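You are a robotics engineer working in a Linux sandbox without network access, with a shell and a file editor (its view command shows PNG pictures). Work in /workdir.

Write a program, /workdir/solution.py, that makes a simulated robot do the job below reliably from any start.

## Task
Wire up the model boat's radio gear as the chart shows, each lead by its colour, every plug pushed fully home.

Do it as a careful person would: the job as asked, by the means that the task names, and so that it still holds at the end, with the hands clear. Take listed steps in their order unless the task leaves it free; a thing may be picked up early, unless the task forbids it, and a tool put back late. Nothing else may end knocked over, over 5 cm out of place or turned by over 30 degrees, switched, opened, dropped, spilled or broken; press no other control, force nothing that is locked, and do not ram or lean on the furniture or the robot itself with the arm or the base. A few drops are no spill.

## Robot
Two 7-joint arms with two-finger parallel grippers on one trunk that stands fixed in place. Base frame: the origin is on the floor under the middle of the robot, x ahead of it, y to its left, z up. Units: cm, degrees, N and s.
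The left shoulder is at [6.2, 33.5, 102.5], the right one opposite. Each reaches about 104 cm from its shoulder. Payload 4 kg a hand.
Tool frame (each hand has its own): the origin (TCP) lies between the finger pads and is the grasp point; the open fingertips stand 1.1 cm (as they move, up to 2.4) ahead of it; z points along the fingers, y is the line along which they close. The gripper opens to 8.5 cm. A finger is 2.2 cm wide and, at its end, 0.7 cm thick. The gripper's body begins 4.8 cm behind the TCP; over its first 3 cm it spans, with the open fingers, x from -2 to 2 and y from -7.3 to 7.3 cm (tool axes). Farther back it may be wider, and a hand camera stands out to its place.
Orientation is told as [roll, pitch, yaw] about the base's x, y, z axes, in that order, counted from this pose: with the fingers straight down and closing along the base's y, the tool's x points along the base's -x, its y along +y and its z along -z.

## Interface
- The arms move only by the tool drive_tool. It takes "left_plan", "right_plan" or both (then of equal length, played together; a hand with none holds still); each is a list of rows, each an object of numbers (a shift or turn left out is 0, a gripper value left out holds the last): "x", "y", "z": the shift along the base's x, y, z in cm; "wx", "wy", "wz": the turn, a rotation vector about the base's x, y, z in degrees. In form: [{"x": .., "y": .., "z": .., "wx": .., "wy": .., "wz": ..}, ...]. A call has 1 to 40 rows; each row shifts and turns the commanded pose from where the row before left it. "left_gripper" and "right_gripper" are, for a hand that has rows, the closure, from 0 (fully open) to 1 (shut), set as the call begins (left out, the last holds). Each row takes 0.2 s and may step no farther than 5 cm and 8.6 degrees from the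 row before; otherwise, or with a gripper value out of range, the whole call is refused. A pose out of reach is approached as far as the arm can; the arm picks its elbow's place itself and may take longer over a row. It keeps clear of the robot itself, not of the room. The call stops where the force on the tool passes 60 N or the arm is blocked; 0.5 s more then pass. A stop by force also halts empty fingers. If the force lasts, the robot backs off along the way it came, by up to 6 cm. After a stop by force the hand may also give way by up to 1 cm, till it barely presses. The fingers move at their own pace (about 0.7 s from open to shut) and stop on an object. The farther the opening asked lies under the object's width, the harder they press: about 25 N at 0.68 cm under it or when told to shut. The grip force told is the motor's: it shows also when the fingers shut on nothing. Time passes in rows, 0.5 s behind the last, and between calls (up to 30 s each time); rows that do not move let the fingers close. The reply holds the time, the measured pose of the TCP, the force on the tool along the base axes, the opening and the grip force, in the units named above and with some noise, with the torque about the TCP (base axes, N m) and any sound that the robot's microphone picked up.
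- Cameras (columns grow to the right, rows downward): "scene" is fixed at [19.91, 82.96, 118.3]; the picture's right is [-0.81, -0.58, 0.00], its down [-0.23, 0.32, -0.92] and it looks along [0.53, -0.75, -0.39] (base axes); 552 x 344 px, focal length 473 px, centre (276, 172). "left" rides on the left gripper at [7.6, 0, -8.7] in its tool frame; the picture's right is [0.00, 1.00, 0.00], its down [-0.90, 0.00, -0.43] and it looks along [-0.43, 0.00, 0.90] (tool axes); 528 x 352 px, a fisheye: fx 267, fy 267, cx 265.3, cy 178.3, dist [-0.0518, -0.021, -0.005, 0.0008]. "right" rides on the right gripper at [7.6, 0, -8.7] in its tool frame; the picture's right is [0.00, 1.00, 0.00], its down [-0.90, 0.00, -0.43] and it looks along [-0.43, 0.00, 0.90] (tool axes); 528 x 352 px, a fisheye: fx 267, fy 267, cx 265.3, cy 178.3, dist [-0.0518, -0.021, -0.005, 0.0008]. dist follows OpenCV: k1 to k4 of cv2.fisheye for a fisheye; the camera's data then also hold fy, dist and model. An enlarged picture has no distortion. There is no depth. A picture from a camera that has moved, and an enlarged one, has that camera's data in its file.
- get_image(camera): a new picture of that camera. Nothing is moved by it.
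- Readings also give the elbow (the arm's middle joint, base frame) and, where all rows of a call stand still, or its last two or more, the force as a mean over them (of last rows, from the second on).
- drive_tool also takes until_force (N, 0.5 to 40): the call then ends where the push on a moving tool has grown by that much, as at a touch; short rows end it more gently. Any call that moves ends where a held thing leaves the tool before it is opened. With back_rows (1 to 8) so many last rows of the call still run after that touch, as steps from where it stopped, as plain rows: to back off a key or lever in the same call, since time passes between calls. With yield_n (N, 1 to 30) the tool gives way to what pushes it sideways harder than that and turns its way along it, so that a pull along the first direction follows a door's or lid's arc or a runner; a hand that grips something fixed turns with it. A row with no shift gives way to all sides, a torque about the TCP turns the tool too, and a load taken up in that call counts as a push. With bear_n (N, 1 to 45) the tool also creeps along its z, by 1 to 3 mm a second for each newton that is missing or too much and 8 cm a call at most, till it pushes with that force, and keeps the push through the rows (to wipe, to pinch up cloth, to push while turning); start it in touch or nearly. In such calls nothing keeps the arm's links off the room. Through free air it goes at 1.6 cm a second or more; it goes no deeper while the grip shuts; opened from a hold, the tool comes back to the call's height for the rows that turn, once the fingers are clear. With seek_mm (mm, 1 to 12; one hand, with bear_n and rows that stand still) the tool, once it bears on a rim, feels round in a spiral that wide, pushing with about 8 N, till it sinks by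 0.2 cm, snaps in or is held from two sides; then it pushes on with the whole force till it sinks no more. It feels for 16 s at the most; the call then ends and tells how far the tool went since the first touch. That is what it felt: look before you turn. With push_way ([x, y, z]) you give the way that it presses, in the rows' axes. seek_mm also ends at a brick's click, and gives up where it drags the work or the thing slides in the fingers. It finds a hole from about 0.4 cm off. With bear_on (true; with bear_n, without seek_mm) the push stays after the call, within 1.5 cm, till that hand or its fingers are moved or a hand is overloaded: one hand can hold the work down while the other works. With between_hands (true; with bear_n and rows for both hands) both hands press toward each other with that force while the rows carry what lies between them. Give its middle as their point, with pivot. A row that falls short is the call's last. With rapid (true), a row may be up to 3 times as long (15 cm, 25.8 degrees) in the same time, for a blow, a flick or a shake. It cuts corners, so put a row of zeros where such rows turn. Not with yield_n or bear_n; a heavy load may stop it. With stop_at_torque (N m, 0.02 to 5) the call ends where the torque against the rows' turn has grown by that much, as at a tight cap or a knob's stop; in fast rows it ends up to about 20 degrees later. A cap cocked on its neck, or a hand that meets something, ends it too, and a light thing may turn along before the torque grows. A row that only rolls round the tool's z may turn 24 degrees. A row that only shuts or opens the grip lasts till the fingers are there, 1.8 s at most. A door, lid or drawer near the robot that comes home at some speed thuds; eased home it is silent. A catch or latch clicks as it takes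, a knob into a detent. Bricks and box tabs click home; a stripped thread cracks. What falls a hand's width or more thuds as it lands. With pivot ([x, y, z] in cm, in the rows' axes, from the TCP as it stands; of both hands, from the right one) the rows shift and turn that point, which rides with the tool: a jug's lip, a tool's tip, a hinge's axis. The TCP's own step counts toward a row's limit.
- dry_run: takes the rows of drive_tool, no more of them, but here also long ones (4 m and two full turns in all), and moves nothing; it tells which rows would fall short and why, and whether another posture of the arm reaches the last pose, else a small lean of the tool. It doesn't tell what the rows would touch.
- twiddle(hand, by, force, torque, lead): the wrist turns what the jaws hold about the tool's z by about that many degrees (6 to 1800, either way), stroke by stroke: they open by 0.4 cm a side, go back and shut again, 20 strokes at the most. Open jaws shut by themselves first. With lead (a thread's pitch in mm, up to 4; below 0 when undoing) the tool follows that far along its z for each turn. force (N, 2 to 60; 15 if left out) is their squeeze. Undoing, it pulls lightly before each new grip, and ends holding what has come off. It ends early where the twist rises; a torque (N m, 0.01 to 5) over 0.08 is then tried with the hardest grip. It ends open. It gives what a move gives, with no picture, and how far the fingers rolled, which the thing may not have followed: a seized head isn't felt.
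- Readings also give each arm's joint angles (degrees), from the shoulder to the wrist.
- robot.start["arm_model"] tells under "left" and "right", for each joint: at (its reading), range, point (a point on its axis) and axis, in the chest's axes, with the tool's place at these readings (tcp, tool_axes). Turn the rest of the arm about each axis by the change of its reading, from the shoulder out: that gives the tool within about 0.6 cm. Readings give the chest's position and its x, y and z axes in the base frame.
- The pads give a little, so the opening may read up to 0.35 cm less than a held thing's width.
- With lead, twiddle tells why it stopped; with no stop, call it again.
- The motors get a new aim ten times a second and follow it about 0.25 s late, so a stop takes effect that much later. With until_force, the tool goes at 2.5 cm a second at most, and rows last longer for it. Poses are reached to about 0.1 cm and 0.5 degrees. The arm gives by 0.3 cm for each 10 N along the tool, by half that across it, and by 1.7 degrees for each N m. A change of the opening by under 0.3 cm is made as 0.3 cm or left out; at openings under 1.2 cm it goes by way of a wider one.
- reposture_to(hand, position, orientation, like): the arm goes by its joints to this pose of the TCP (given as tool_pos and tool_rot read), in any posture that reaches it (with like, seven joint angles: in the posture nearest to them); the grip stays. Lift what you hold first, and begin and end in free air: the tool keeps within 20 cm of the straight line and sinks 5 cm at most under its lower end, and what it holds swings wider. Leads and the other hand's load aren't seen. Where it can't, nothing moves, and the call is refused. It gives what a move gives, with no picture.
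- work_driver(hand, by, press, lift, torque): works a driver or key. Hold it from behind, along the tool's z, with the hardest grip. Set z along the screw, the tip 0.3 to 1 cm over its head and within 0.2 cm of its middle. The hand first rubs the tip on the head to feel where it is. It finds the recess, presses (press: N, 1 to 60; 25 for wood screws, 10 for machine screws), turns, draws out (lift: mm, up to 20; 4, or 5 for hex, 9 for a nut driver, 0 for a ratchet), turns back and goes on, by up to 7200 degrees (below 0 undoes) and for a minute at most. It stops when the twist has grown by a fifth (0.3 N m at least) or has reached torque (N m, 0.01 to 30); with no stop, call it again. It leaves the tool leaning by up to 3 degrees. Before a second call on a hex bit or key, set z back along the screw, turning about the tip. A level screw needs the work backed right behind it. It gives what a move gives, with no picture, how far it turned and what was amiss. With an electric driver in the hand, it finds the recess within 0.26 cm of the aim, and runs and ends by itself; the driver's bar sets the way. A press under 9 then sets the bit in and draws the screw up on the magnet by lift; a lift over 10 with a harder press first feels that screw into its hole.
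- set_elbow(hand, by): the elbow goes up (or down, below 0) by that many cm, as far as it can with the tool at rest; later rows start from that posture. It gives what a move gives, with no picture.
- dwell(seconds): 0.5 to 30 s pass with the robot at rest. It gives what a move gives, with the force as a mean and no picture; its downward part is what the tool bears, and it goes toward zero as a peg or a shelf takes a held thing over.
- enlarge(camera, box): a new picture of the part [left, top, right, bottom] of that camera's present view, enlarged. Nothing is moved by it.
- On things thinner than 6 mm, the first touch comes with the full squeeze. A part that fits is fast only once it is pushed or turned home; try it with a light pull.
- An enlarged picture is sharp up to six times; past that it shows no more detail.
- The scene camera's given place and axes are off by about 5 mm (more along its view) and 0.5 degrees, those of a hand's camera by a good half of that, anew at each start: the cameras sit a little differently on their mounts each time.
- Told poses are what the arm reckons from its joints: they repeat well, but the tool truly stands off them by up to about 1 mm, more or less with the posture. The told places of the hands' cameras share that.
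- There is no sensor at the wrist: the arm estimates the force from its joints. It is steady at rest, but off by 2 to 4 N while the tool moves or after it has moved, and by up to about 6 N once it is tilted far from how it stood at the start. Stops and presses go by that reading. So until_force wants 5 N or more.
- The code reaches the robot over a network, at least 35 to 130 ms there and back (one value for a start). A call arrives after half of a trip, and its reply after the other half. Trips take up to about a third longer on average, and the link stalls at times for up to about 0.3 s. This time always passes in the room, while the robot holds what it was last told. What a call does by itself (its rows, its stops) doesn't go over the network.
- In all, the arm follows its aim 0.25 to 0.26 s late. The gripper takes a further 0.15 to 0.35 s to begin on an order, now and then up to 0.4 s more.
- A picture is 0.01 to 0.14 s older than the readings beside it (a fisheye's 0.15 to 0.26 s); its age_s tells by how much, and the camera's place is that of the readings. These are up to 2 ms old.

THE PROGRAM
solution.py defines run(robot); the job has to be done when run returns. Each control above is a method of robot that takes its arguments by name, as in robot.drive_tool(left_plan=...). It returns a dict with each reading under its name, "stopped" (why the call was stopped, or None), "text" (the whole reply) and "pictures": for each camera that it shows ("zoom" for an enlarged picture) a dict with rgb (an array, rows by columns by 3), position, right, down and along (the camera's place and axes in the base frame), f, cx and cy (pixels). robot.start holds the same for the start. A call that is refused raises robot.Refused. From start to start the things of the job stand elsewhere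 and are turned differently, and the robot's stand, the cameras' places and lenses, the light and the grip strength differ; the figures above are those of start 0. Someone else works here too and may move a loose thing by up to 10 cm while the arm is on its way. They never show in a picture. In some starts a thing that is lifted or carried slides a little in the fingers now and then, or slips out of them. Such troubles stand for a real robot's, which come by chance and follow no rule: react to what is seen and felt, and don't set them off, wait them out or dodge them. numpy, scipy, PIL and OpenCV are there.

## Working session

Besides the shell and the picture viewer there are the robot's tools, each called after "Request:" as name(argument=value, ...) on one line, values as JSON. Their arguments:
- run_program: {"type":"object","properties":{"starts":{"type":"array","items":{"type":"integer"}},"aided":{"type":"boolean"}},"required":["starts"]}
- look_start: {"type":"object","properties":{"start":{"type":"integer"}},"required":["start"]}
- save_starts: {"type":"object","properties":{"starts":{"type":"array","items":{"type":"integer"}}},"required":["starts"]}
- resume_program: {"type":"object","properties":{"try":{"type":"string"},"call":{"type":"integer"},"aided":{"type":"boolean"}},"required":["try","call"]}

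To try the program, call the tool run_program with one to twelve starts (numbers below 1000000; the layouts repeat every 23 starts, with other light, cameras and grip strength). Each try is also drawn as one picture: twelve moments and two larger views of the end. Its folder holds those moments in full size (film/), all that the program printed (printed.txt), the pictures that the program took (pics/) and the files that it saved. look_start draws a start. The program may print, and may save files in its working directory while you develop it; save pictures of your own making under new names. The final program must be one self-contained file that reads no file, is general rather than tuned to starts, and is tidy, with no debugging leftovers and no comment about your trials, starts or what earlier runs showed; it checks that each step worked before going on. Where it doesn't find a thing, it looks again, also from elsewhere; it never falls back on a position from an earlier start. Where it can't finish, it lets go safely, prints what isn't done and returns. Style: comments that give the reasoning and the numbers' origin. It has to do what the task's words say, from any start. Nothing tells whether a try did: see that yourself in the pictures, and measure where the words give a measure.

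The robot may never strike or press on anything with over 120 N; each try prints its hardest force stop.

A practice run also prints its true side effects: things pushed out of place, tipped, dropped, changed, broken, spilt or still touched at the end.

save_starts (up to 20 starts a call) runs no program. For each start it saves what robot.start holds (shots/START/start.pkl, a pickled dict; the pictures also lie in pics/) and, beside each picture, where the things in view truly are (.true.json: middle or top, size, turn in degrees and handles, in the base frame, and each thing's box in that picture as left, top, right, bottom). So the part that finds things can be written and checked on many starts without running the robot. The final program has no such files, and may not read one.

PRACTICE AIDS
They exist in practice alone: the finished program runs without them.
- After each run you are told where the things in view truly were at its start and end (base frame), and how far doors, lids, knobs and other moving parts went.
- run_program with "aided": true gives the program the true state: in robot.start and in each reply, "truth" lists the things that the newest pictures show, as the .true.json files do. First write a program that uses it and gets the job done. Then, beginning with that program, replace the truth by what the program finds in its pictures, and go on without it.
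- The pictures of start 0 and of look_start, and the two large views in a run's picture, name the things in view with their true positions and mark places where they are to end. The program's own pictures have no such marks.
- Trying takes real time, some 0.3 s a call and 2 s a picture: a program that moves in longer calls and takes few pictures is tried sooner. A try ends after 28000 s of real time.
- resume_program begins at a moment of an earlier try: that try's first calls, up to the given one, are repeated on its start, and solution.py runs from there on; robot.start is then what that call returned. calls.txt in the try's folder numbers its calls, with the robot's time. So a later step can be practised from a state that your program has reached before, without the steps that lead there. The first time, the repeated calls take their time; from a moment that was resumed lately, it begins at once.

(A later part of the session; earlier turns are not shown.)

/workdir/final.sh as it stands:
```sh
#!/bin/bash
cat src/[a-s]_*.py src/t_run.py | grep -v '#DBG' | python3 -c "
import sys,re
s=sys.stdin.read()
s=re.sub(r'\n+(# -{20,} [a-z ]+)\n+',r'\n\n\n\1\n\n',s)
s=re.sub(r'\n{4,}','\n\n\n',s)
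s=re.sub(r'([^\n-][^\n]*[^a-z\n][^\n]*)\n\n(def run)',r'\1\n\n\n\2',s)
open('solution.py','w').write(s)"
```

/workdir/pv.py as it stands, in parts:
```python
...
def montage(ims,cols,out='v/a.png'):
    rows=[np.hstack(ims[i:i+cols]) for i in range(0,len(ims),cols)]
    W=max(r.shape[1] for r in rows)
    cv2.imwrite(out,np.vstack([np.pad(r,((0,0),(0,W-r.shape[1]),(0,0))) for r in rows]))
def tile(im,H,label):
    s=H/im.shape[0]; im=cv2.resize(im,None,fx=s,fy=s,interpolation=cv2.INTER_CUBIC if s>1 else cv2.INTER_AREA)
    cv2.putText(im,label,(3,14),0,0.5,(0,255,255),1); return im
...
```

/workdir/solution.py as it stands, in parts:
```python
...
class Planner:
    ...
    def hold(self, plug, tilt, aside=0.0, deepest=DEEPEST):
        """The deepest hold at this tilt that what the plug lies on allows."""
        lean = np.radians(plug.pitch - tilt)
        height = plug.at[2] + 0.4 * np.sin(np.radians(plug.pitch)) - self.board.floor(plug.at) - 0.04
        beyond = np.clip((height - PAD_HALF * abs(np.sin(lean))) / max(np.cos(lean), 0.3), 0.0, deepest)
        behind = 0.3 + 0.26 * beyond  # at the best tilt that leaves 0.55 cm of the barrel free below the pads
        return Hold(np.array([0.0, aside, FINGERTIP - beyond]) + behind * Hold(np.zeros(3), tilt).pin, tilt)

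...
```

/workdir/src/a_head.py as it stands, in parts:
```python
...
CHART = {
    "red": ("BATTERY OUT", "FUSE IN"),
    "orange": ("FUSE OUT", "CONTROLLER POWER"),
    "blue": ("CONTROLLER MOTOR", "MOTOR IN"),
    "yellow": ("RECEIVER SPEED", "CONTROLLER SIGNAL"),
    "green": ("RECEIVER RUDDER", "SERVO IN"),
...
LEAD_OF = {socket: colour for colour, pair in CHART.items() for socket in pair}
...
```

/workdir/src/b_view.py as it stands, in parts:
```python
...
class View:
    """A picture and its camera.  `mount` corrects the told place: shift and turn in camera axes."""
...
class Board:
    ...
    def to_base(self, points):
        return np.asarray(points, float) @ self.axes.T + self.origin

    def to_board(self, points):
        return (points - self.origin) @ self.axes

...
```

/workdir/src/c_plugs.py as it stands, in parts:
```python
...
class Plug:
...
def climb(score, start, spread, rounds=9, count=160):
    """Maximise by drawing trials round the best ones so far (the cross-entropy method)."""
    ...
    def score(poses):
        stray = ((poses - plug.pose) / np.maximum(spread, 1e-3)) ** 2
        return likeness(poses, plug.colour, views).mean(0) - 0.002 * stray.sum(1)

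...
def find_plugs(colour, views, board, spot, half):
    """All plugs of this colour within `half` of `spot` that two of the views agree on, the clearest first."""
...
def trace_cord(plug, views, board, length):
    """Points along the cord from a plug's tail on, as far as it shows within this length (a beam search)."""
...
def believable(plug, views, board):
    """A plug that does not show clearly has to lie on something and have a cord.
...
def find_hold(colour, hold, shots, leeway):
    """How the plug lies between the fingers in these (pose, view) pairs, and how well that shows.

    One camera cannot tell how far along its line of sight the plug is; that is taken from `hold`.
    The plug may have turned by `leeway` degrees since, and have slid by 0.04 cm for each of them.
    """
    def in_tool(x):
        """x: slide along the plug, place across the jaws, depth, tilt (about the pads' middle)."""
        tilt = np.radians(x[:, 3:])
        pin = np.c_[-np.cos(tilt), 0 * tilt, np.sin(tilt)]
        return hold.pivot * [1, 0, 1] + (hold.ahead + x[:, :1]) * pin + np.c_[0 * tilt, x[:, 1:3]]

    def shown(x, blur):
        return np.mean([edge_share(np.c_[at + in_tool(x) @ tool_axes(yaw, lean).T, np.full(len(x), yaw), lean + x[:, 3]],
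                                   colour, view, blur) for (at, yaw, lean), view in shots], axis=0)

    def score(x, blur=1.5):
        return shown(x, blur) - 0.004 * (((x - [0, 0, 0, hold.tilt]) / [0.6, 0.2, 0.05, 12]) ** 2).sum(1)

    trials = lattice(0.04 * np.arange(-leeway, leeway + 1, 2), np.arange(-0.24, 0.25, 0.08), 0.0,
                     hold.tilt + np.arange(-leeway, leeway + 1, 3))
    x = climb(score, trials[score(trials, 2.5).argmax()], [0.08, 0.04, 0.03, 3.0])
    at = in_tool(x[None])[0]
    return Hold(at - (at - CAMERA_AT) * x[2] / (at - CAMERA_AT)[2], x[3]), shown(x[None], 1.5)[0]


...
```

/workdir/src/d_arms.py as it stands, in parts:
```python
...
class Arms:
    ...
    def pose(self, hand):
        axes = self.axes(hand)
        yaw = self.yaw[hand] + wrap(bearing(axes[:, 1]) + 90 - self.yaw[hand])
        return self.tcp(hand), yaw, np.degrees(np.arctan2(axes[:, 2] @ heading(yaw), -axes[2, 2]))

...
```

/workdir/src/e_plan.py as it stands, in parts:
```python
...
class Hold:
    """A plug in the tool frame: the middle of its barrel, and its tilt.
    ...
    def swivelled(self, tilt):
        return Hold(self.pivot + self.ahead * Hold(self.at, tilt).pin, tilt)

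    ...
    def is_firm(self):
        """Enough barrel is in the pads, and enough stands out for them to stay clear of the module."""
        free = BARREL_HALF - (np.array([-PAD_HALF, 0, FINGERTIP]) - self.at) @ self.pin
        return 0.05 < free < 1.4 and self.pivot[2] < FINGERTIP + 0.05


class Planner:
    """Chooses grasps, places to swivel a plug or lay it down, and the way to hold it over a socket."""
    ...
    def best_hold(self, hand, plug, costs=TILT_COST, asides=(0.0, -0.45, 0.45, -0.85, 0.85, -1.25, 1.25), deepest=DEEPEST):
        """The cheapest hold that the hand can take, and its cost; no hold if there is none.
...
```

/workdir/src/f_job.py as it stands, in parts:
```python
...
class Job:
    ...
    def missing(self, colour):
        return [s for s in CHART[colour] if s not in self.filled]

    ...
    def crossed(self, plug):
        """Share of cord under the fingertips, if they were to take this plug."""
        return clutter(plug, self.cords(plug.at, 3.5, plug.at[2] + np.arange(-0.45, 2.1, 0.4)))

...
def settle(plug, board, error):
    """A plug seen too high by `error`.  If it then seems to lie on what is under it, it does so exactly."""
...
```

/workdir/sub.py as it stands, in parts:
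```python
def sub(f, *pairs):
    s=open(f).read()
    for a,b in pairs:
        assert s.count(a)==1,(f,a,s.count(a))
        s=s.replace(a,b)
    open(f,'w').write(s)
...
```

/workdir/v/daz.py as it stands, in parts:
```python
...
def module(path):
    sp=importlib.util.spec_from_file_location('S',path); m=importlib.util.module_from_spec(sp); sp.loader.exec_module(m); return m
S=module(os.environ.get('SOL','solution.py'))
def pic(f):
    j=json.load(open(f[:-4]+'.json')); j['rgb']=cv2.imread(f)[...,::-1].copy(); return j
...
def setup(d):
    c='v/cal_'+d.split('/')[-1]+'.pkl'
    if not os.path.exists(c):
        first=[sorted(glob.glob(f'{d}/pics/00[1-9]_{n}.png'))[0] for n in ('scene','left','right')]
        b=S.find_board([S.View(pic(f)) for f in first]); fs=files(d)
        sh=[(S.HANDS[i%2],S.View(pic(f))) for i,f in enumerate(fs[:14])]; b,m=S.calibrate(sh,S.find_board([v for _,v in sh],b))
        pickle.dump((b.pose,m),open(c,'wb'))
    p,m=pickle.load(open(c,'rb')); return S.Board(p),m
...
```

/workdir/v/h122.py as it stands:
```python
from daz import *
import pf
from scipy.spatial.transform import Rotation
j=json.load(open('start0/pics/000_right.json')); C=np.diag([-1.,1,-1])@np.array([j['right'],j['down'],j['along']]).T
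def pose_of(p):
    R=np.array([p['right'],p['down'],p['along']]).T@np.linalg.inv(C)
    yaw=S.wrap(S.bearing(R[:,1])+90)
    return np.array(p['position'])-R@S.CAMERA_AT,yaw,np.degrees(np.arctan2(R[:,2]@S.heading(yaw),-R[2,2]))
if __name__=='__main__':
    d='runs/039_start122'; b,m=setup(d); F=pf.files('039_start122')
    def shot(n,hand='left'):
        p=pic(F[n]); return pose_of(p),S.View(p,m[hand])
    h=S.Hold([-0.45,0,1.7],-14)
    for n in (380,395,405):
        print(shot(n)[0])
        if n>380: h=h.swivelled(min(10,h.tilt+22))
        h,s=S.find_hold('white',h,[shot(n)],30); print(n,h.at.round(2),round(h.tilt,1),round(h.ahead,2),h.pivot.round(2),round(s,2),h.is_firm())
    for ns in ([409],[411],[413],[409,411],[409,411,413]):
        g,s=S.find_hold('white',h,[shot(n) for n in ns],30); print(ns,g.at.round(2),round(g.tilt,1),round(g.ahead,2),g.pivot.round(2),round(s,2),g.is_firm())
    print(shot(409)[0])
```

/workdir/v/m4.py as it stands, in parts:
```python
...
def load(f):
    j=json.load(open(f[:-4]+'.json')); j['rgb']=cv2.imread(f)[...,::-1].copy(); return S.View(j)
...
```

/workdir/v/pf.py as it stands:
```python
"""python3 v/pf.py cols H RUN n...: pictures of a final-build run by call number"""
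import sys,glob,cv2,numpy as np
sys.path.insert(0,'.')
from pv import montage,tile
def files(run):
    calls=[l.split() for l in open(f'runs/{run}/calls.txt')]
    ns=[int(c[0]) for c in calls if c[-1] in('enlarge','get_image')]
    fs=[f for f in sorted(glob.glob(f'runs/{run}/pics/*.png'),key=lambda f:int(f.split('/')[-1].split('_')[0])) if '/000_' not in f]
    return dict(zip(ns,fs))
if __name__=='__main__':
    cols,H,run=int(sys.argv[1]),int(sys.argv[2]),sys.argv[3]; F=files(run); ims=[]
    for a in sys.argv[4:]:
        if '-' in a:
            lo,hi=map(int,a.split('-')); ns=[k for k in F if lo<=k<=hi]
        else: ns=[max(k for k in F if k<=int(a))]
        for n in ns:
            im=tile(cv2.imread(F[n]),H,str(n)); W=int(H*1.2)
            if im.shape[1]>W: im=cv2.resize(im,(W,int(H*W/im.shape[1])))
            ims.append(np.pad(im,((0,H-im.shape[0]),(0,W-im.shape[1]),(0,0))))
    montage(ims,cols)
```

```bash
cd /workdir && cat > v/h122b.py <<'EOF'
from h122 import *
d='runs/039_start122'; b,m=setup(d); F=pf.files('039_start122')
def shot(n,hand='left'):
    p=pic(F[n]); v=S.View(p,m[hand]); return pose_of(p),v
def show(n,h,s): print(n,h.at.round(2),round(h.tilt,1),'ahead',round(h.ahead,2),h.pivot.round(2),round(s,2),h.is_firm(), 'free',round(1.3-(np.array([-1.1,0,2.4])-h.at)@h.pin,2))
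for z in (1.96,2.06,2.16,2.26):
    h=S.Hold(np.array([0,0,z])+0.39*S.Hold([0,0,0],-15).pin,-15)
    for n in (380,395,405):
        if n>380: h=h.swivelled(min(12-2*(h.tilt<-6),h.tilt+22))
        h,s=S.find_hold('white',h,[shot(n)],30); show(n,h,s)
    for ns in ([409],[411],[409,411,413]):
        g,s=S.find_hold('white',h,[shot(n) for n in ns],30); show(ns,g,s)
    print()
EOF
python3 v/h122b.py
```

```text
380 [-0.39  0.05  1.86] -15.6 ahead 0.41 [0.   0.05 1.97] 0.5 True free 0.76
395 [-0.29  0.05  1.97] 0.7 ahead 0.29 [0.   0.05 1.97] 0.7 True free 0.48
405 [-0.34  0.06  2.03] 10.9 ahead 0.35 [0.   0.06 1.97] 0.58 True free 0.49
[409] [-0.34  0.06  2.04] 10.8 ahead 0.35 [0.   0.06 1.97] 0.55 True free 0.49
[411] [-0.34  0.05  2.04] 10.7 ahead 0.35 [0.   0.05 1.97] 0.62 True free 0.49
[409, 411, 413] [-0.35  0.06  2.04] 10.7 ahead 0.35 [0.   0.06 1.97] 0.59 True free 0.49

380 [-0.45  0.06  1.94] -16.1 ahead 0.47 [0.   0.06 2.07] 0.49 True free 0.81
395 [-0.37  0.05  2.08] 0.4 ahead 0.37 [0.   0.05 2.07] 0.71 True free 0.57
405 [-0.44  0.06  2.15] 10.6 ahead 0.44 [0.   0.06 2.07] 0.58 True free 0.6
[409] [-0.43  0.06  2.15] 10.6 ahead 0.43 [0.   0.06 2.07] 0.55 True free 0.59
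[411] [-0.43  0.06  2.15] 10.5 ahead 0.44 [0.   0.06 2.07] 0.63 True free 0.59
[409, 411, 413] [-0.43  0.06  2.15] 10.5 ahead 0.43 [0.   0.06 2.07] 0.6 True free 0.59

380 [-0.52  0.06  2.03] -16.5 ahead 0.54 [0.   0.06 2.18] 0.47 True free 0.85
395 [-0.45  0.05  2.18] -0.0 ahead 0.45 [0.   0.05 2.18] 0.71 True free 0.65
405 [-0.52  0.06  2.27] 10.3 ahead 0.53 [0.   0.06 2.17] 0.56 True free 0.71
[409] [-0.07  0.07  2.25] 35.3 ahead 0.08 [0.   0.07 2.2 ] 0.54 True free 0.37
[411] [-0.51  0.06  2.26] 10.2 ahead 0.52 [0.   0.06 2.16] 0.62 True free 0.7
[409, 411, 413] [-0.51  0.06  2.26] 10.2 ahead 0.52 [0.   0.06 2.16] 0.59 True free 0.7

380 [-0.58  0.06  2.11] -17.0 ahead 0.61 [0.   0.06 2.29] 0.44 True free 0.89
395 [-0.53  0.05  2.28] -0.4 ahead 0.53 [0.   0.05 2.29] 0.71 True free 0.73
405 [-0.63  0.05  2.39] 9.9 ahead 0.64 [0.   0.05 2.28] 0.54 True free 0.83
[409] [-0.16  0.08  2.38] 35.1 ahead 0.2 [0.   0.08 2.27] 0.54 True free 0.52
[411] [-0.17  0.07  2.39] 34.9 ahead 0.21 [0.   0.07 2.27] 0.52 True free 0.53
[409, 411, 413] [-0.17  0.07  2.39] 35.1 ahead 0.21 [0.   0.07 2.27] 0.51 True free 0.53
```

```bash
cd /workdir && cat > v/triple.py <<'EOF'
"""hand-box pictures taken three in a row (check_hold undecided) in final-build runs"""
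from h122 import *
import pf
for run in sys.argv[1:]:
  for d in sorted(glob.glob(f'runs/{run}_start*')):
    F=pf.files(d[5:]); hb=[n for n,f in F.items() if abs(json.load(open(f[:-4]+'.json')).get('cy',0)-13.4)<25 and 1000<json.load(open(f[:-4]+'.json'))['f']<1120 and abs(json.load(open(f[:-4]+'.json'))['cx']-265)<25]
    s=set(hb); tr=[n for n in hb if n+2 in s and n+4 in s]
    print(d,len(hb),tr)
EOF
python3 v/triple.py 039 034 038
```

```text
runs/039_start112 61 []
runs/039_start113 60 []
runs/039_start114 66 [569]
runs/039_start115 66 [358]
runs/039_start116 69 [176, 424]
runs/039_start117 69 [301]
runs/039_start118 60 []
runs/039_start119 79 [549, 736, 818]
runs/039_start120 58 []
runs/039_start121 64 []
runs/039_start122 74 [340, 409, 486, 592, 890]
runs/039_start123 81 [161, 405, 555, 565]
runs/034_start100 75 [157, 314, 547, 725]
runs/034_start101 67 [284]
runs/034_start102 67 [267, 550]
runs/034_start103 75 [64, 372, 382, 704, 714]
runs/034_start104 59 [81, 118, 226]
runs/034_start105 62 [675]
runs/034_start106 60 [573]
runs/034_start107 59 []
runs/034_start108 62 []
runs/034_start109 66 [286]
runs/034_start110 68 []
runs/034_start111 69 [173]
runs/038_start100 66 [366, 537, 581, 706]
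runs/038_start101 72 [137, 712]
runs/038_start103 82 [68, 131, 180, 238, 480, 490]
runs/038_start109 69 [237, 294, 304]
```

```bash
cd /workdir && python3 - <<'EOF'
import sys; sys.path.insert(0,'v')
import pf,json,cv2,numpy as np
from pv import montage,tile
ims=[]
for run,lo,hi in (('039_start114',150,420),('039_start117',540,800)):
    F=pf.files(run)
    calls=[l.split() for l in open(f'runs/{run}/calls.txt')]
    hb=[n for n,f in F.items() if 1000<json.load(open(f[:-4]+'.json'))['f']<1120]
    print(run,hb)
    for n in hb:
        ims.append(tile(cv2.imread(F[n]),110,f'{n}'))
ims=[cv2.resize(i,(110,110)) for i in ims]
montage(ims,14)
EOF
```

```text
039_start114 [70, 71, 89, 90, 104, 108, 113, 137, 138, 144, 149, 173, 174, 189, 193, 198, 222, 223, 229, 234, 257, 258, 264, 269, 313, 319, 324, 348, 349, 355, 360, 384, 385, 400, 404, 409, 433, 434, 440, 445, 468, 469, 484, 488, 493, 517, 518, 524, 529, 553, 554, 569, 571, 573, 595, 596, 610, 614, 619, 686, 692, 697, 723, 724, 731, 736]
039_start117 [68, 69, 87, 88, 103, 107, 112, 190, 196, 201, 245, 246, 253, 258, 281, 282, 297, 301, 303, 305, 367, 368, 374, 379, 405, 406, 412, 417, 442, 443, 458, 462, 467, 539, 545, 550, 575, 576, 583, 588, 611, 612, 625, 629, 634, 658, 659, 666, 671, 701, 702, 722, 723, 739, 743, 748, 772, 773, 779, 784, 808, 809, 824, 828, 833, 857, 858, 865, 870]
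```

View /workdir/v/a.png

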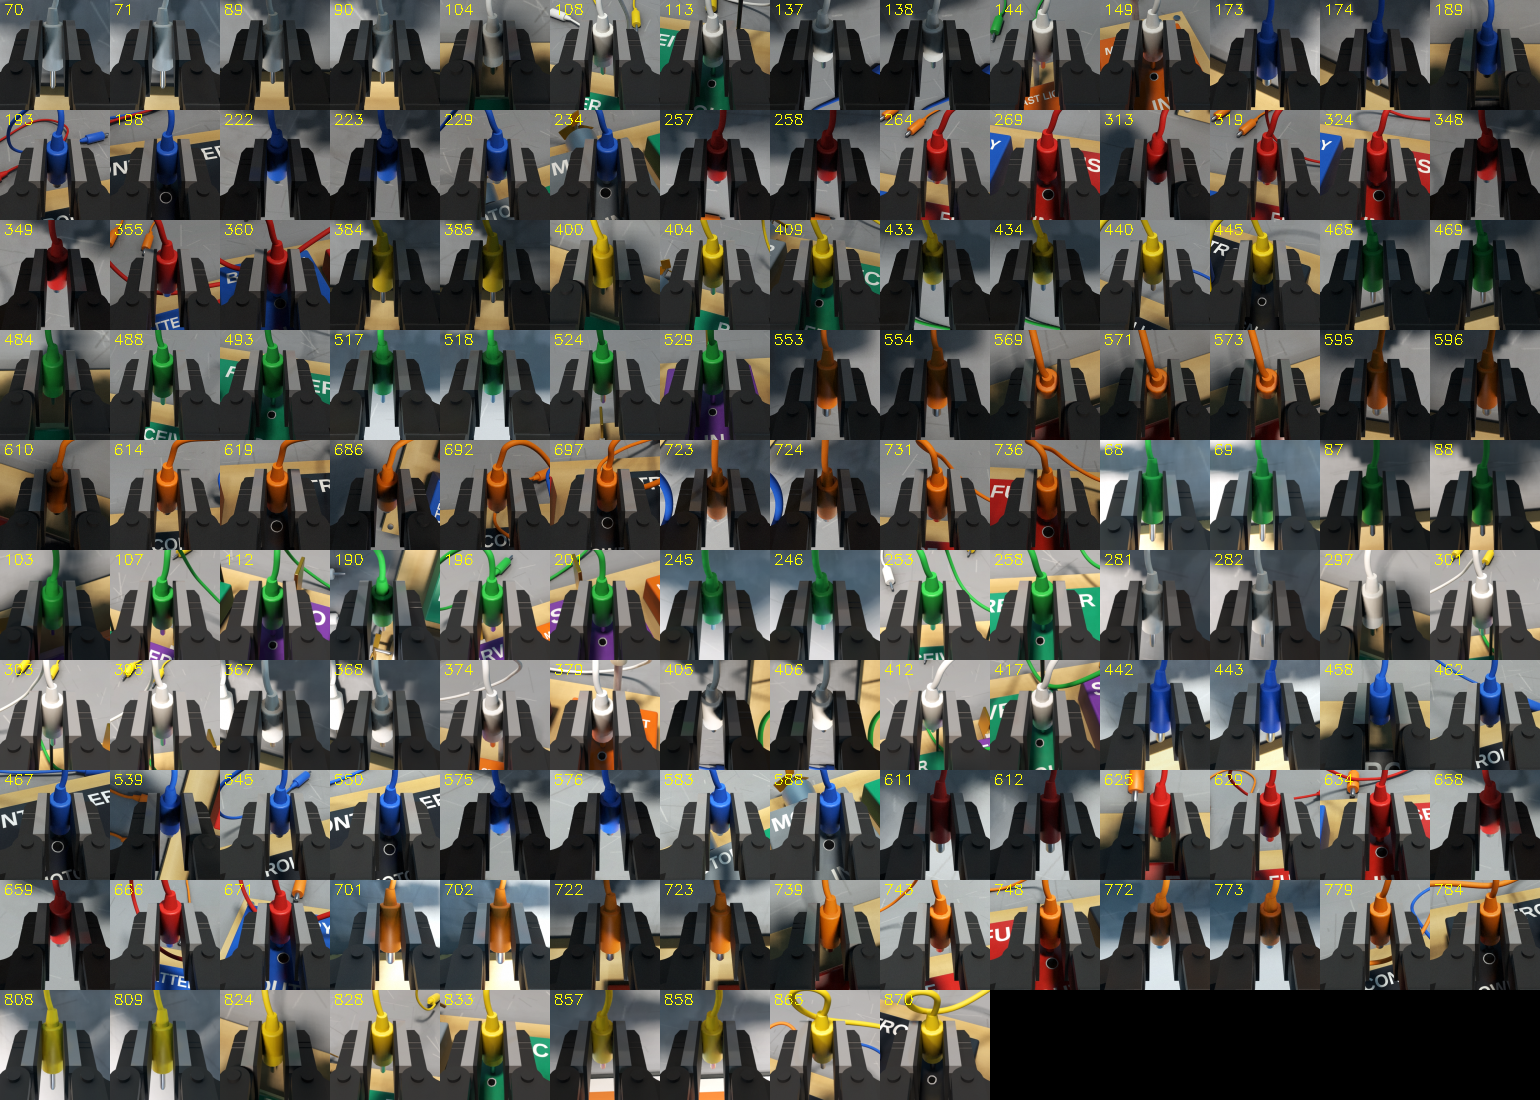

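```bash
cd /workdir && cat src/dbg.py | head -70; cat sub.py; ls runs | sed 's/_.*//' | sort | uniq -c | tr '\n' ' '; ls runs/037_start104 | head; nproc; df -h /workdir | tail -1
```

```text
# ======================================================================= development only
import pickle as _pickle, time as _time
_LOG = open("log.txt", "w")
_N = [0]
_T0 = _time.time()
np.set_printoptions(precision=2, suppress=True, linewidth=220)
def note(*a):
    print(f"[{_N[0]}]", *a, file=_LOG, flush=True)
def keep(name, obj):
    _pickle.dump(obj, open(f"k{_N[0]:03d}_{name}.pkl", "wb"))
def trace(control, arguments, reply):
    _N[0] += 1
    if reply.get("truth") is not None: _TRUTH[0] = reply["truth"]
    if control in ("get_image", "enlarge"):
        return
    if control == "dwell": print(f"  <{_N[0]}> dwell", file=_LOG)
    for h in HANDS:
        if h + "_plan" in arguments or arguments.get("hand") == h:
            extra = [l for l in reply["text"].splitlines() if l.startswith(("heard", "the "))]
            print(f"  <{_N[0]}> {reply['clock']} {control[:5]} {h[0]} n={len(arguments.get(h + '_plan', []))}", reply[h + "_tool_pos"], reply[h + "_tool_rot"], "F", reply[h + "_force"], "g", reply[h + "_finger_gap"], reply[h + "_finger_force"],
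                  "J", [int(j) for j in reply[h + "_joint angles"]], "el", int(reply[h + "_elbow"][2]), (reply["stopped"] or "")[:90], extra or "", file=_LOG, flush=True)
_TRUTH = [[]]
def truth_of(colour):
    t = _TRUTH[0]
    t = t.get("things", t) if isinstance(t, dict) else t
    return [(x["centre"], x.get("yaw"), x.get("tilt")) for x in t if x["name"] == colour + " plug"]
def truth_hold(colour, pose):
    axes = tool_axes(*pose[1:]); out = ""
    for c, yaw, tilt in truth_of(colour):
        if np.linalg.norm(c - pose[0]) < 4 and tilt is not None:
            t = 90 - tilt; pitch = min((t, -t, 180 - t), key=lambda p: abs(p - pose[2] - 3))
            h = Hold((np.array(c) - pose[0]) @ axes, pitch - pose[2])
            out += f"TRUE {h.at + (0.1 if colour not in POWER_LEADS else 0) * 0 * h.pin} {h.tilt:.1f}"
    return out
def sub(f, *pairs):
    s=open(f).read()
    for a,b in pairs:
        assert s.count(a)==1,(f,a,s.count(a))
        s=s.replace(a,b)
    open(f,'w').write(s)
def cut(f,a,b,new):
    s=open(f).read(); i=s.index(a); j=s.index(b,i) if b else len(s); open(f,'w').write(s[:i]+new+s[j:])
      1 003       1 004       1 005       1 006       1 007      12 008       1 009       4 010       3 011       3 012       2 013       4 014       6 015      10 016       1 017       1 018       1 019       1 020       6 021      12 022       1 023       1 024       1 025      12 026       2 027      12 028       1 029      12 030      12 031      12 032      12 033      12 034       1 036       4 037       4 038      12 039 calls.txt
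film
film.png
k025_calib.pkl
k028_cal.pkl
k035_look.pkl
k041_look.pkl
k049_look.pkl
k056_look.pkl
k065_hold.pkl
2
/dev/vda        252G   15G   67G  19% /
```

```bash
cd /workdir && cp -r src old/src_039 && cp solution.py old/solution_039.py && python3 - <<'EOF'
from sub import *
sub('src/c_plugs.py',("""    x = climb(score, trials[score(trials, 2.5).argmax()], [0.08, 0.04, 0.03, 3.0])
""","""    # In the blur one rim can pass for the next, 25 degrees off: the best trial near `hold` is followed up as well.
    rough, near = score(trials, 2.5), np.abs(trials[:, 3] - hold.tilt) < 7
    fits = np.array([climb(score, trials[k], [0.08, 0.04, 0.03, 3.0]) for k in {rough.argmax(), (rough + near).argmax()}])
    x = fits[score(fits).argmax()]
"""))
EOF
./final.sh; python3 v/h122b.py | tail -8
cat > v/holds.py <<'EOF'
from daz import *
import pf
O=module('old/solution_039.py')
def one(d):
    cal=pickle.load(open(glob.glob(d+'/k*_cal.pkl')[0],'rb')); F=pf.files(d[5:]); out=[]
    for f in sorted(glob.glob(d+'/k*_hold.pkl')):
        n=int(f.split('/k')[-1].split('_')[0]); k=pickle.load(open(f,'rb'))
        if n not in F: continue
        p=pic(F[n]); v=S.View(p,cal['mounts'][k['hand']])
        if 'tables' in cal and np.size(cal['tables'][k['hand']])==3: v.table=cal['tables'][k['hand']]
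        row=[d[5:],n,k['colour'],round(k['tilt'],1)]
        for dz in (0,0.2):
            h=S.Hold(k['at']+[0,0,dz],k['tilt'])
            for M in (O,S):
                g,s=M.find_hold(k['colour'],h,[(k['pose'],v)],30); row+=[round(g.tilt,1),round(s,2)]
        out.append(row)
    return out
if __name__=='__main__':
    ds=[d for r in sys.argv[1:] for d in sorted(glob.glob(f'runs/{r}_start*'))]
    with Pool(2) as P: R=sum(P.map(one,ds),[])
    pickle.dump(R,open('v/holds.pkl','wb'))
    A=np.array([r[3:] for r in R],float)
    print(len(A),'far from prior old/new',[(abs(A[:,c]-A[:,0])>12).sum() for c in (1,3,5,7)])
    for r in R:
        if abs(r[4]-r[6])>4: print([x if isinstance(x,(str,int)) else float(x) for x in r])
EOF
time python3 v/holds.py 032 033 037
```

```text
380 [-0.58  0.06  2.11] -17.0 ahead 0.61 [0.   0.06 2.29] 0.44 True free 0.89
395 [-0.53  0.05  2.28] -0.4 ahead 0.53 [0.   0.05 2.29] 0.71 True free 0.73
405 [-0.63  0.05  2.39] 9.9 ahead 0.64 [0.   0.05 2.28] 0.54 True free 0.83
[409] [-0.16  0.08  2.38] 35.1 ahead 0.2 [0.   0.08 2.27] 0.54 True free 0.52
[411] [-0.61  0.05  2.37] 9.8 ahead 0.62 [0.   0.05 2.27] 0.6 True free 0.81
[409, 411, 413] [-0.61  0.06  2.37] 9.8 ahead 0.62 [0.   0.06 2.27] 0.57 True free 0.81

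1091 far from prior old/new [np.int64(60), np.int64(47), np.int64(75), np.int64(50)]
['032_start85', 134, 'yellow', 15.0, 37.2, 0.35, 17.6, 0.37, 34.3, 0.36, 34.3, 0.36]
['032_start85', 136, 'yellow', 15.0, 35.0, 0.35, 14.9, 0.38, 33.7, 0.37, 33.7, 0.37]
['033_start94', 644, 'white', 12.0, 39.4, 0.45, 11.6, 0.54, 38.4, 0.46, 11.1, 0.55]
['037_start1006', 312, 'white', 15.0, 30.0, 0.41, 16.2, 0.46, 29.1, 0.38, 15.6, 0.5]
['037_start1006', 314, 'white', 15.0, 30.5, 0.46, 16.0, 0.47, 29.7, 0.43, 15.4, 0.51]
['037_start1006', 316, 'white', 15.0, 30.1, 0.44, 16.0, 0.45, 29.5, 0.41, 15.3, 0.49]
['037_start1015', 2163, 'blue', 0.1, -16.0, 0.13, 3.1, 0.14, -14.3, 0.14, -14.3, 0.14]
['037_start1015', 2165, 'blue', 0.1, 12.1, 0.11, 6.9, 0.15, 12.3, 0.12, 3.7, 0.14]
['037_start1015', 2203, 'blue', 15.0, 6.8, 0.19, 12.6, 0.2, 5.7, 0.18, 12.7, 0.2]
['037_start1015', 2218, 'blue', 15.0, 39.2, 0.29, 14.5, 0.27, 47.2, 0.31, 13.6, 0.27]
['037_start1015', 228, 'red', -0.0, 17.7, 0.14, 1.1, 0.19, 15.1, 0.12, -0.3, 0.2]
['037_start1015', 2305, 'blue', 13.9, 29.3, 0.18, 10.1, 0.19, 28.6, 0.18, 9.2, 0.19]
['037_start1015', 230, 'red', -0.0, 18.8, 0.17, 1.2, 0.2, 17.6, 0.16, -0.2, 0.22]
['037_start1015', 232, 'red', -0.0, 17.0, 0.11, 3.2, 0.16, 7.9, 0.18, -0.9, 0.24]
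['037_start1015', 2401, 'blue', 28.0, 36.2, 0.19, 20.7, 0.22, 33.6, 0.17, 33.6, 0.17]
['037_start1015', 2445, 'blue', 28.0, 19.4, 0.16, 23.5, 0.19, 35.4, 0.18, 35.4, 0.18]
['037_start1015', 598, 'red', 14.0, 1.9, 0.11, 19.1, 0.12, 1.0, 0.12, 1.0, 0.12]
real	5m30.563s
user	9m8.049s
sys	0m11.376s
```

```bash
cd /workdir && python3 v/pf.py 4 330 039_start122 465 469 473 495 559 563 579 583 586 880 884 890 930 1200 1500 1780
```

```text
(no output)
```

View /workdir/v/a.png

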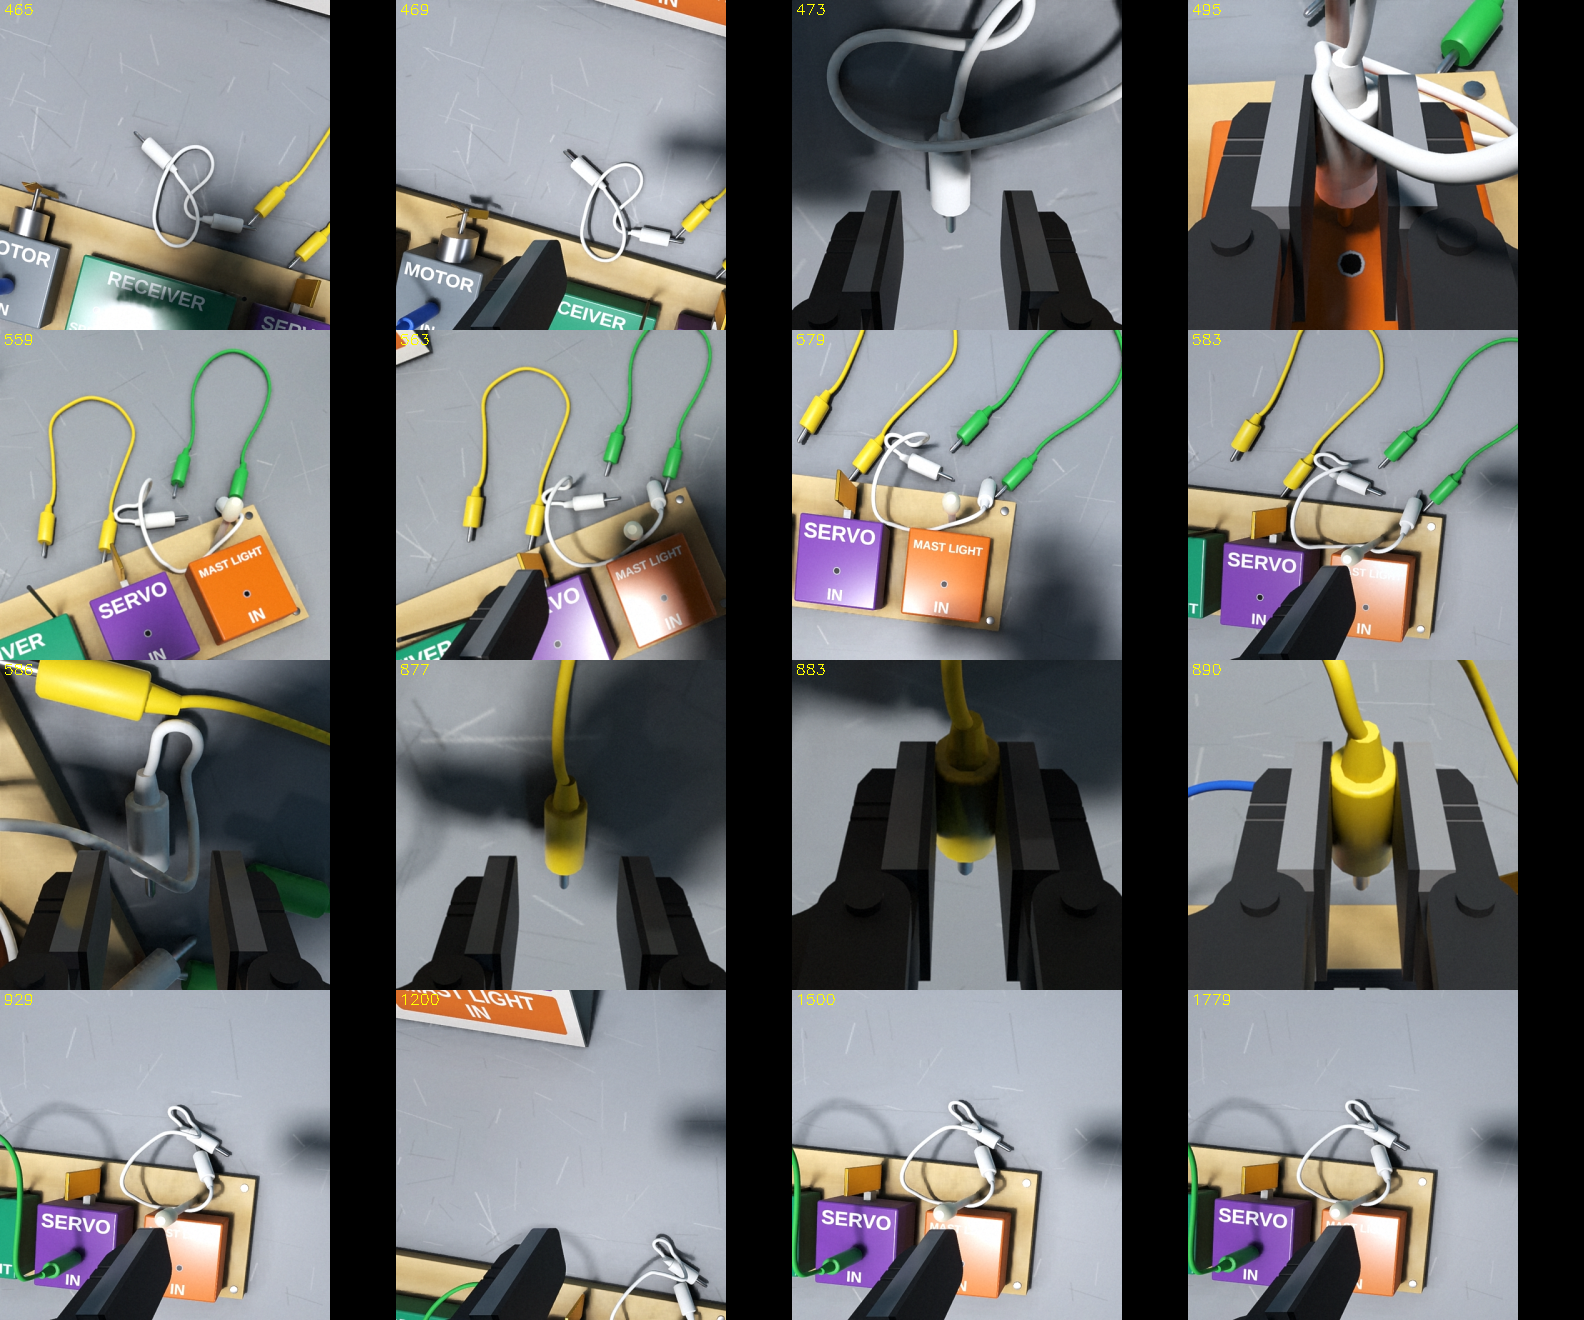

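```bash
cd /workdir && cat > v/l122.py <<'EOF'
from h122 import *
np.set_printoptions(precision=2,suppress=True,linewidth=200)
d='runs/039_start122'; b,m=setup(d); F=pf.files('039_start122')
class A(S.Arms):
    def __init__(s): s.shoulder={'left':np.array([6.2,33.5,102.5]),'right':np.array([6.2,-33.5,102.5])}
def job(ns,hand,filled):
    J=S.Job.__new__(S.Job); J.arms=A(); J.board=b; J.filled=set(filled); J.planner=S.Planner(J.arms,b,J.filled)
    J.views=[S.View(pic(F[n]),m[hand]) for n in ns]; J.chance=np.random.default_rng(0); J.tried=S.Counter(); return J
P=[s for c in ('red','orange','blue') for s in S.CHART[c]]
if __name__=='__main__':
  for ns,hand,spot,fl in (((422,424,426),'left',[16,-5],P),((442,444,446),'left',[14,-8],P),((465,467,469),'right',[14,-10],P),((579,581,583),'right',[10,-30],P),((925,927,929),'right',[9,-32],[s for s in S.SOCKETS if S.LEAD_OF[s]!='white'])):
    ns=[max(k for k in F if k<=n) for n in ns]
    J=job(ns,hand,fl); sp=b.to_base([*spot,1.0]); print(ns)
    allp=[]
    for c in S.CHART:
        if J.missing(c):
            for p in S.find_plugs(c,J.views,b,sp,12.5)[:3]:
                ok=S.believable(p,J.views,b); print('  ',c,b.to_board(p.at),p.pose[3:],round(p.score,2),ok,'trace',len(S.trace_cord(p,J.views,b,12)))
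                if ok: allp.append(S.settle(p,b,0))
    J.planner.loose=allp
    for p in allp:
        if p.colour=='white':
            print('   white',b.to_board(p.at),'crossed',round(J.crossed(p),2),[(h,round(c,1),x and x.tilt) for h in S.HANDS for c,x in [J.planner.best_hold(h,p)]])
EOF
python3 v/l122.py
```

```text
[422, 424, 426]
   white [12.28 -6.03  1.  ] [227.55  -9.3 ] 0.9 True trace 21
   white [  9.88 -16.48   0.74] [102.06   4.82] 0.79 False trace 6
   white [ 7.42 -3.1   2.04] [92.85  4.65] 0.68 False trace 14
   white [12.28 -6.03  0.85] crossed 0.5 [('left', 5.0, 0), ('right', 5.0, 0)]
[442, 444, 446]
   yellow [ 13.06 -19.11   0.82] [331.37  -2.42] 0.61 False trace 2
   white [ 10.23 -15.73   0.76] [92.73  6.96] 0.89 True trace 21
   white [14.92 -6.03  0.91] [230.34   6.45] 0.88 True trace 21
   white [ 3.51 -4.24  1.69] [201.43  76.64] 0.4 False trace 5
   white [ 10.23 -15.73   0.8 ] crossed 0.25 [('left', np.float64(4.2), 18), ('right', np.float64(28.6), -32)]
   white [14.92 -6.03  0.79] crossed 0.33 [('left', 4.8, 22), ('right', 3.0, 22)]
[465, 467, 469]
   yellow [ 13.19 -19.32   0.49] [332.8   -0.12] 0.91 True trace 11
   yellow [ 10.54 -24.1    0.5 ] [329.27  -4.42] 0.87 True trace 2
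   white [ 10.35 -16.18   0.53] [94.58  1.88] 0.92 True trace 21
   white [14.38 -8.62  0.53] [243.18   0.25] 0.76 True trace 21
   white [ 3.26 -5.73  4.73] [164.31  46.05] 0.52 False trace 2
   white [ 10.35 -16.18   0.65] crossed 0.25 [('left', 2.8, 18), ('right', np.float64(28.7), -32)]
   white [14.38 -8.62  0.65] crossed 0.25 [('left', inf, None), ('right', 0.0, 14)]
[579, 581, 583]
   yellow [ 10.3  -24.23   0.6 ] [329.22  -4.48] 0.86 True trace 21
   yellow [ 13.12 -19.52   0.76] [344.91 -20.1 ] 0.8 True trace 15
   green [ 10.4  -37.35   0.49] [322.54  -0.75] 0.95 True trace 18
   green [ 13.78 -32.97   0.48] [322.35  -0.47] 0.89 True trace 21
   white [ 10.02 -29.21   0.51] [73.34 -1.2 ] 0.94 True trace 13
   white [  8.06 -34.84   1.8 ] [174.18  41.85] 0.85 True trace 12
   white [  6.17 -25.54   2.38] [211.51  32.93] 0.54 False trace 21
   white [ 10.02 -29.21   0.65] crossed 0.92 [('left', inf, None), ('right', np.float64(6.3), 10)]
   white [  8.06 -34.84   1.8 ] crossed 0.83 [('left', inf, None), ('right', np.float64(10.4), 28)]
[925, 927, 929]
   white [  8.53 -32.87   1.26] [215.31  31.4 ] 0.92 True trace 21
   white [  1.16 -37.43   6.02] [183.43  77.21] 0.46 False trace 21
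   white [  1.06 -27.98   2.16] [185.5   38.73] 0.45 False trace 5
   white [  8.53 -32.87   1.41] crossed 0.5 [('left', inf, None), ('right', inf, None)]
```

```bash
cd /workdir && cat src/t_run.py | head -20; cat build.sh; ./build.sh src/t_run.py; tail -15 solution.py
```

```text
def run(robot):
    job = Job(robot)
    job.attempt(job.wire)
    if job.planner is not None:
        job.attempt(job.park, HANDS)
    for colour in CHART:
        for socket in job.missing(colour):
            print(f"not done: the {colour} lead is not plugged into {socket}")
    if len(job.filled) == len(SOCKETS) and not job.checked:
        print("not done: not every plug could be seen to be fully home")
    print(job.checked, len(job.filled), round(_time.time() - _T0))  #DBG
#!/bin/bash
# build.sh tailfile : development build
cd /workdir; cat src/[a-z]_*.py 2>/dev/null >/dev/null
cat $(ls src/[a-s]_*.py) src/dbg.py $1 > solution.py; python3 -m py_compile solution.py
            out += f"TRUE {h.at + (0.1 if colour not in POWER_LEADS else 0) * 0 * h.pin} {h.tilt:.1f}"
    return out


def run(robot):
    job = Job(robot)
    job.attempt(job.wire)
    if job.planner is not None:
        job.attempt(job.park, HANDS)
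    for colour in CHART:
        for socket in job.missing(colour):
            print(f"not done: the {colour} lead is not plugged into {socket}")
    if len(job.filled) == len(SOCKETS) and not job.checked:
        print("not done: not every plug could be seen to be fully home")
    print(job.checked, len(job.filled), round(_time.time() - _T0))  #DBG
```

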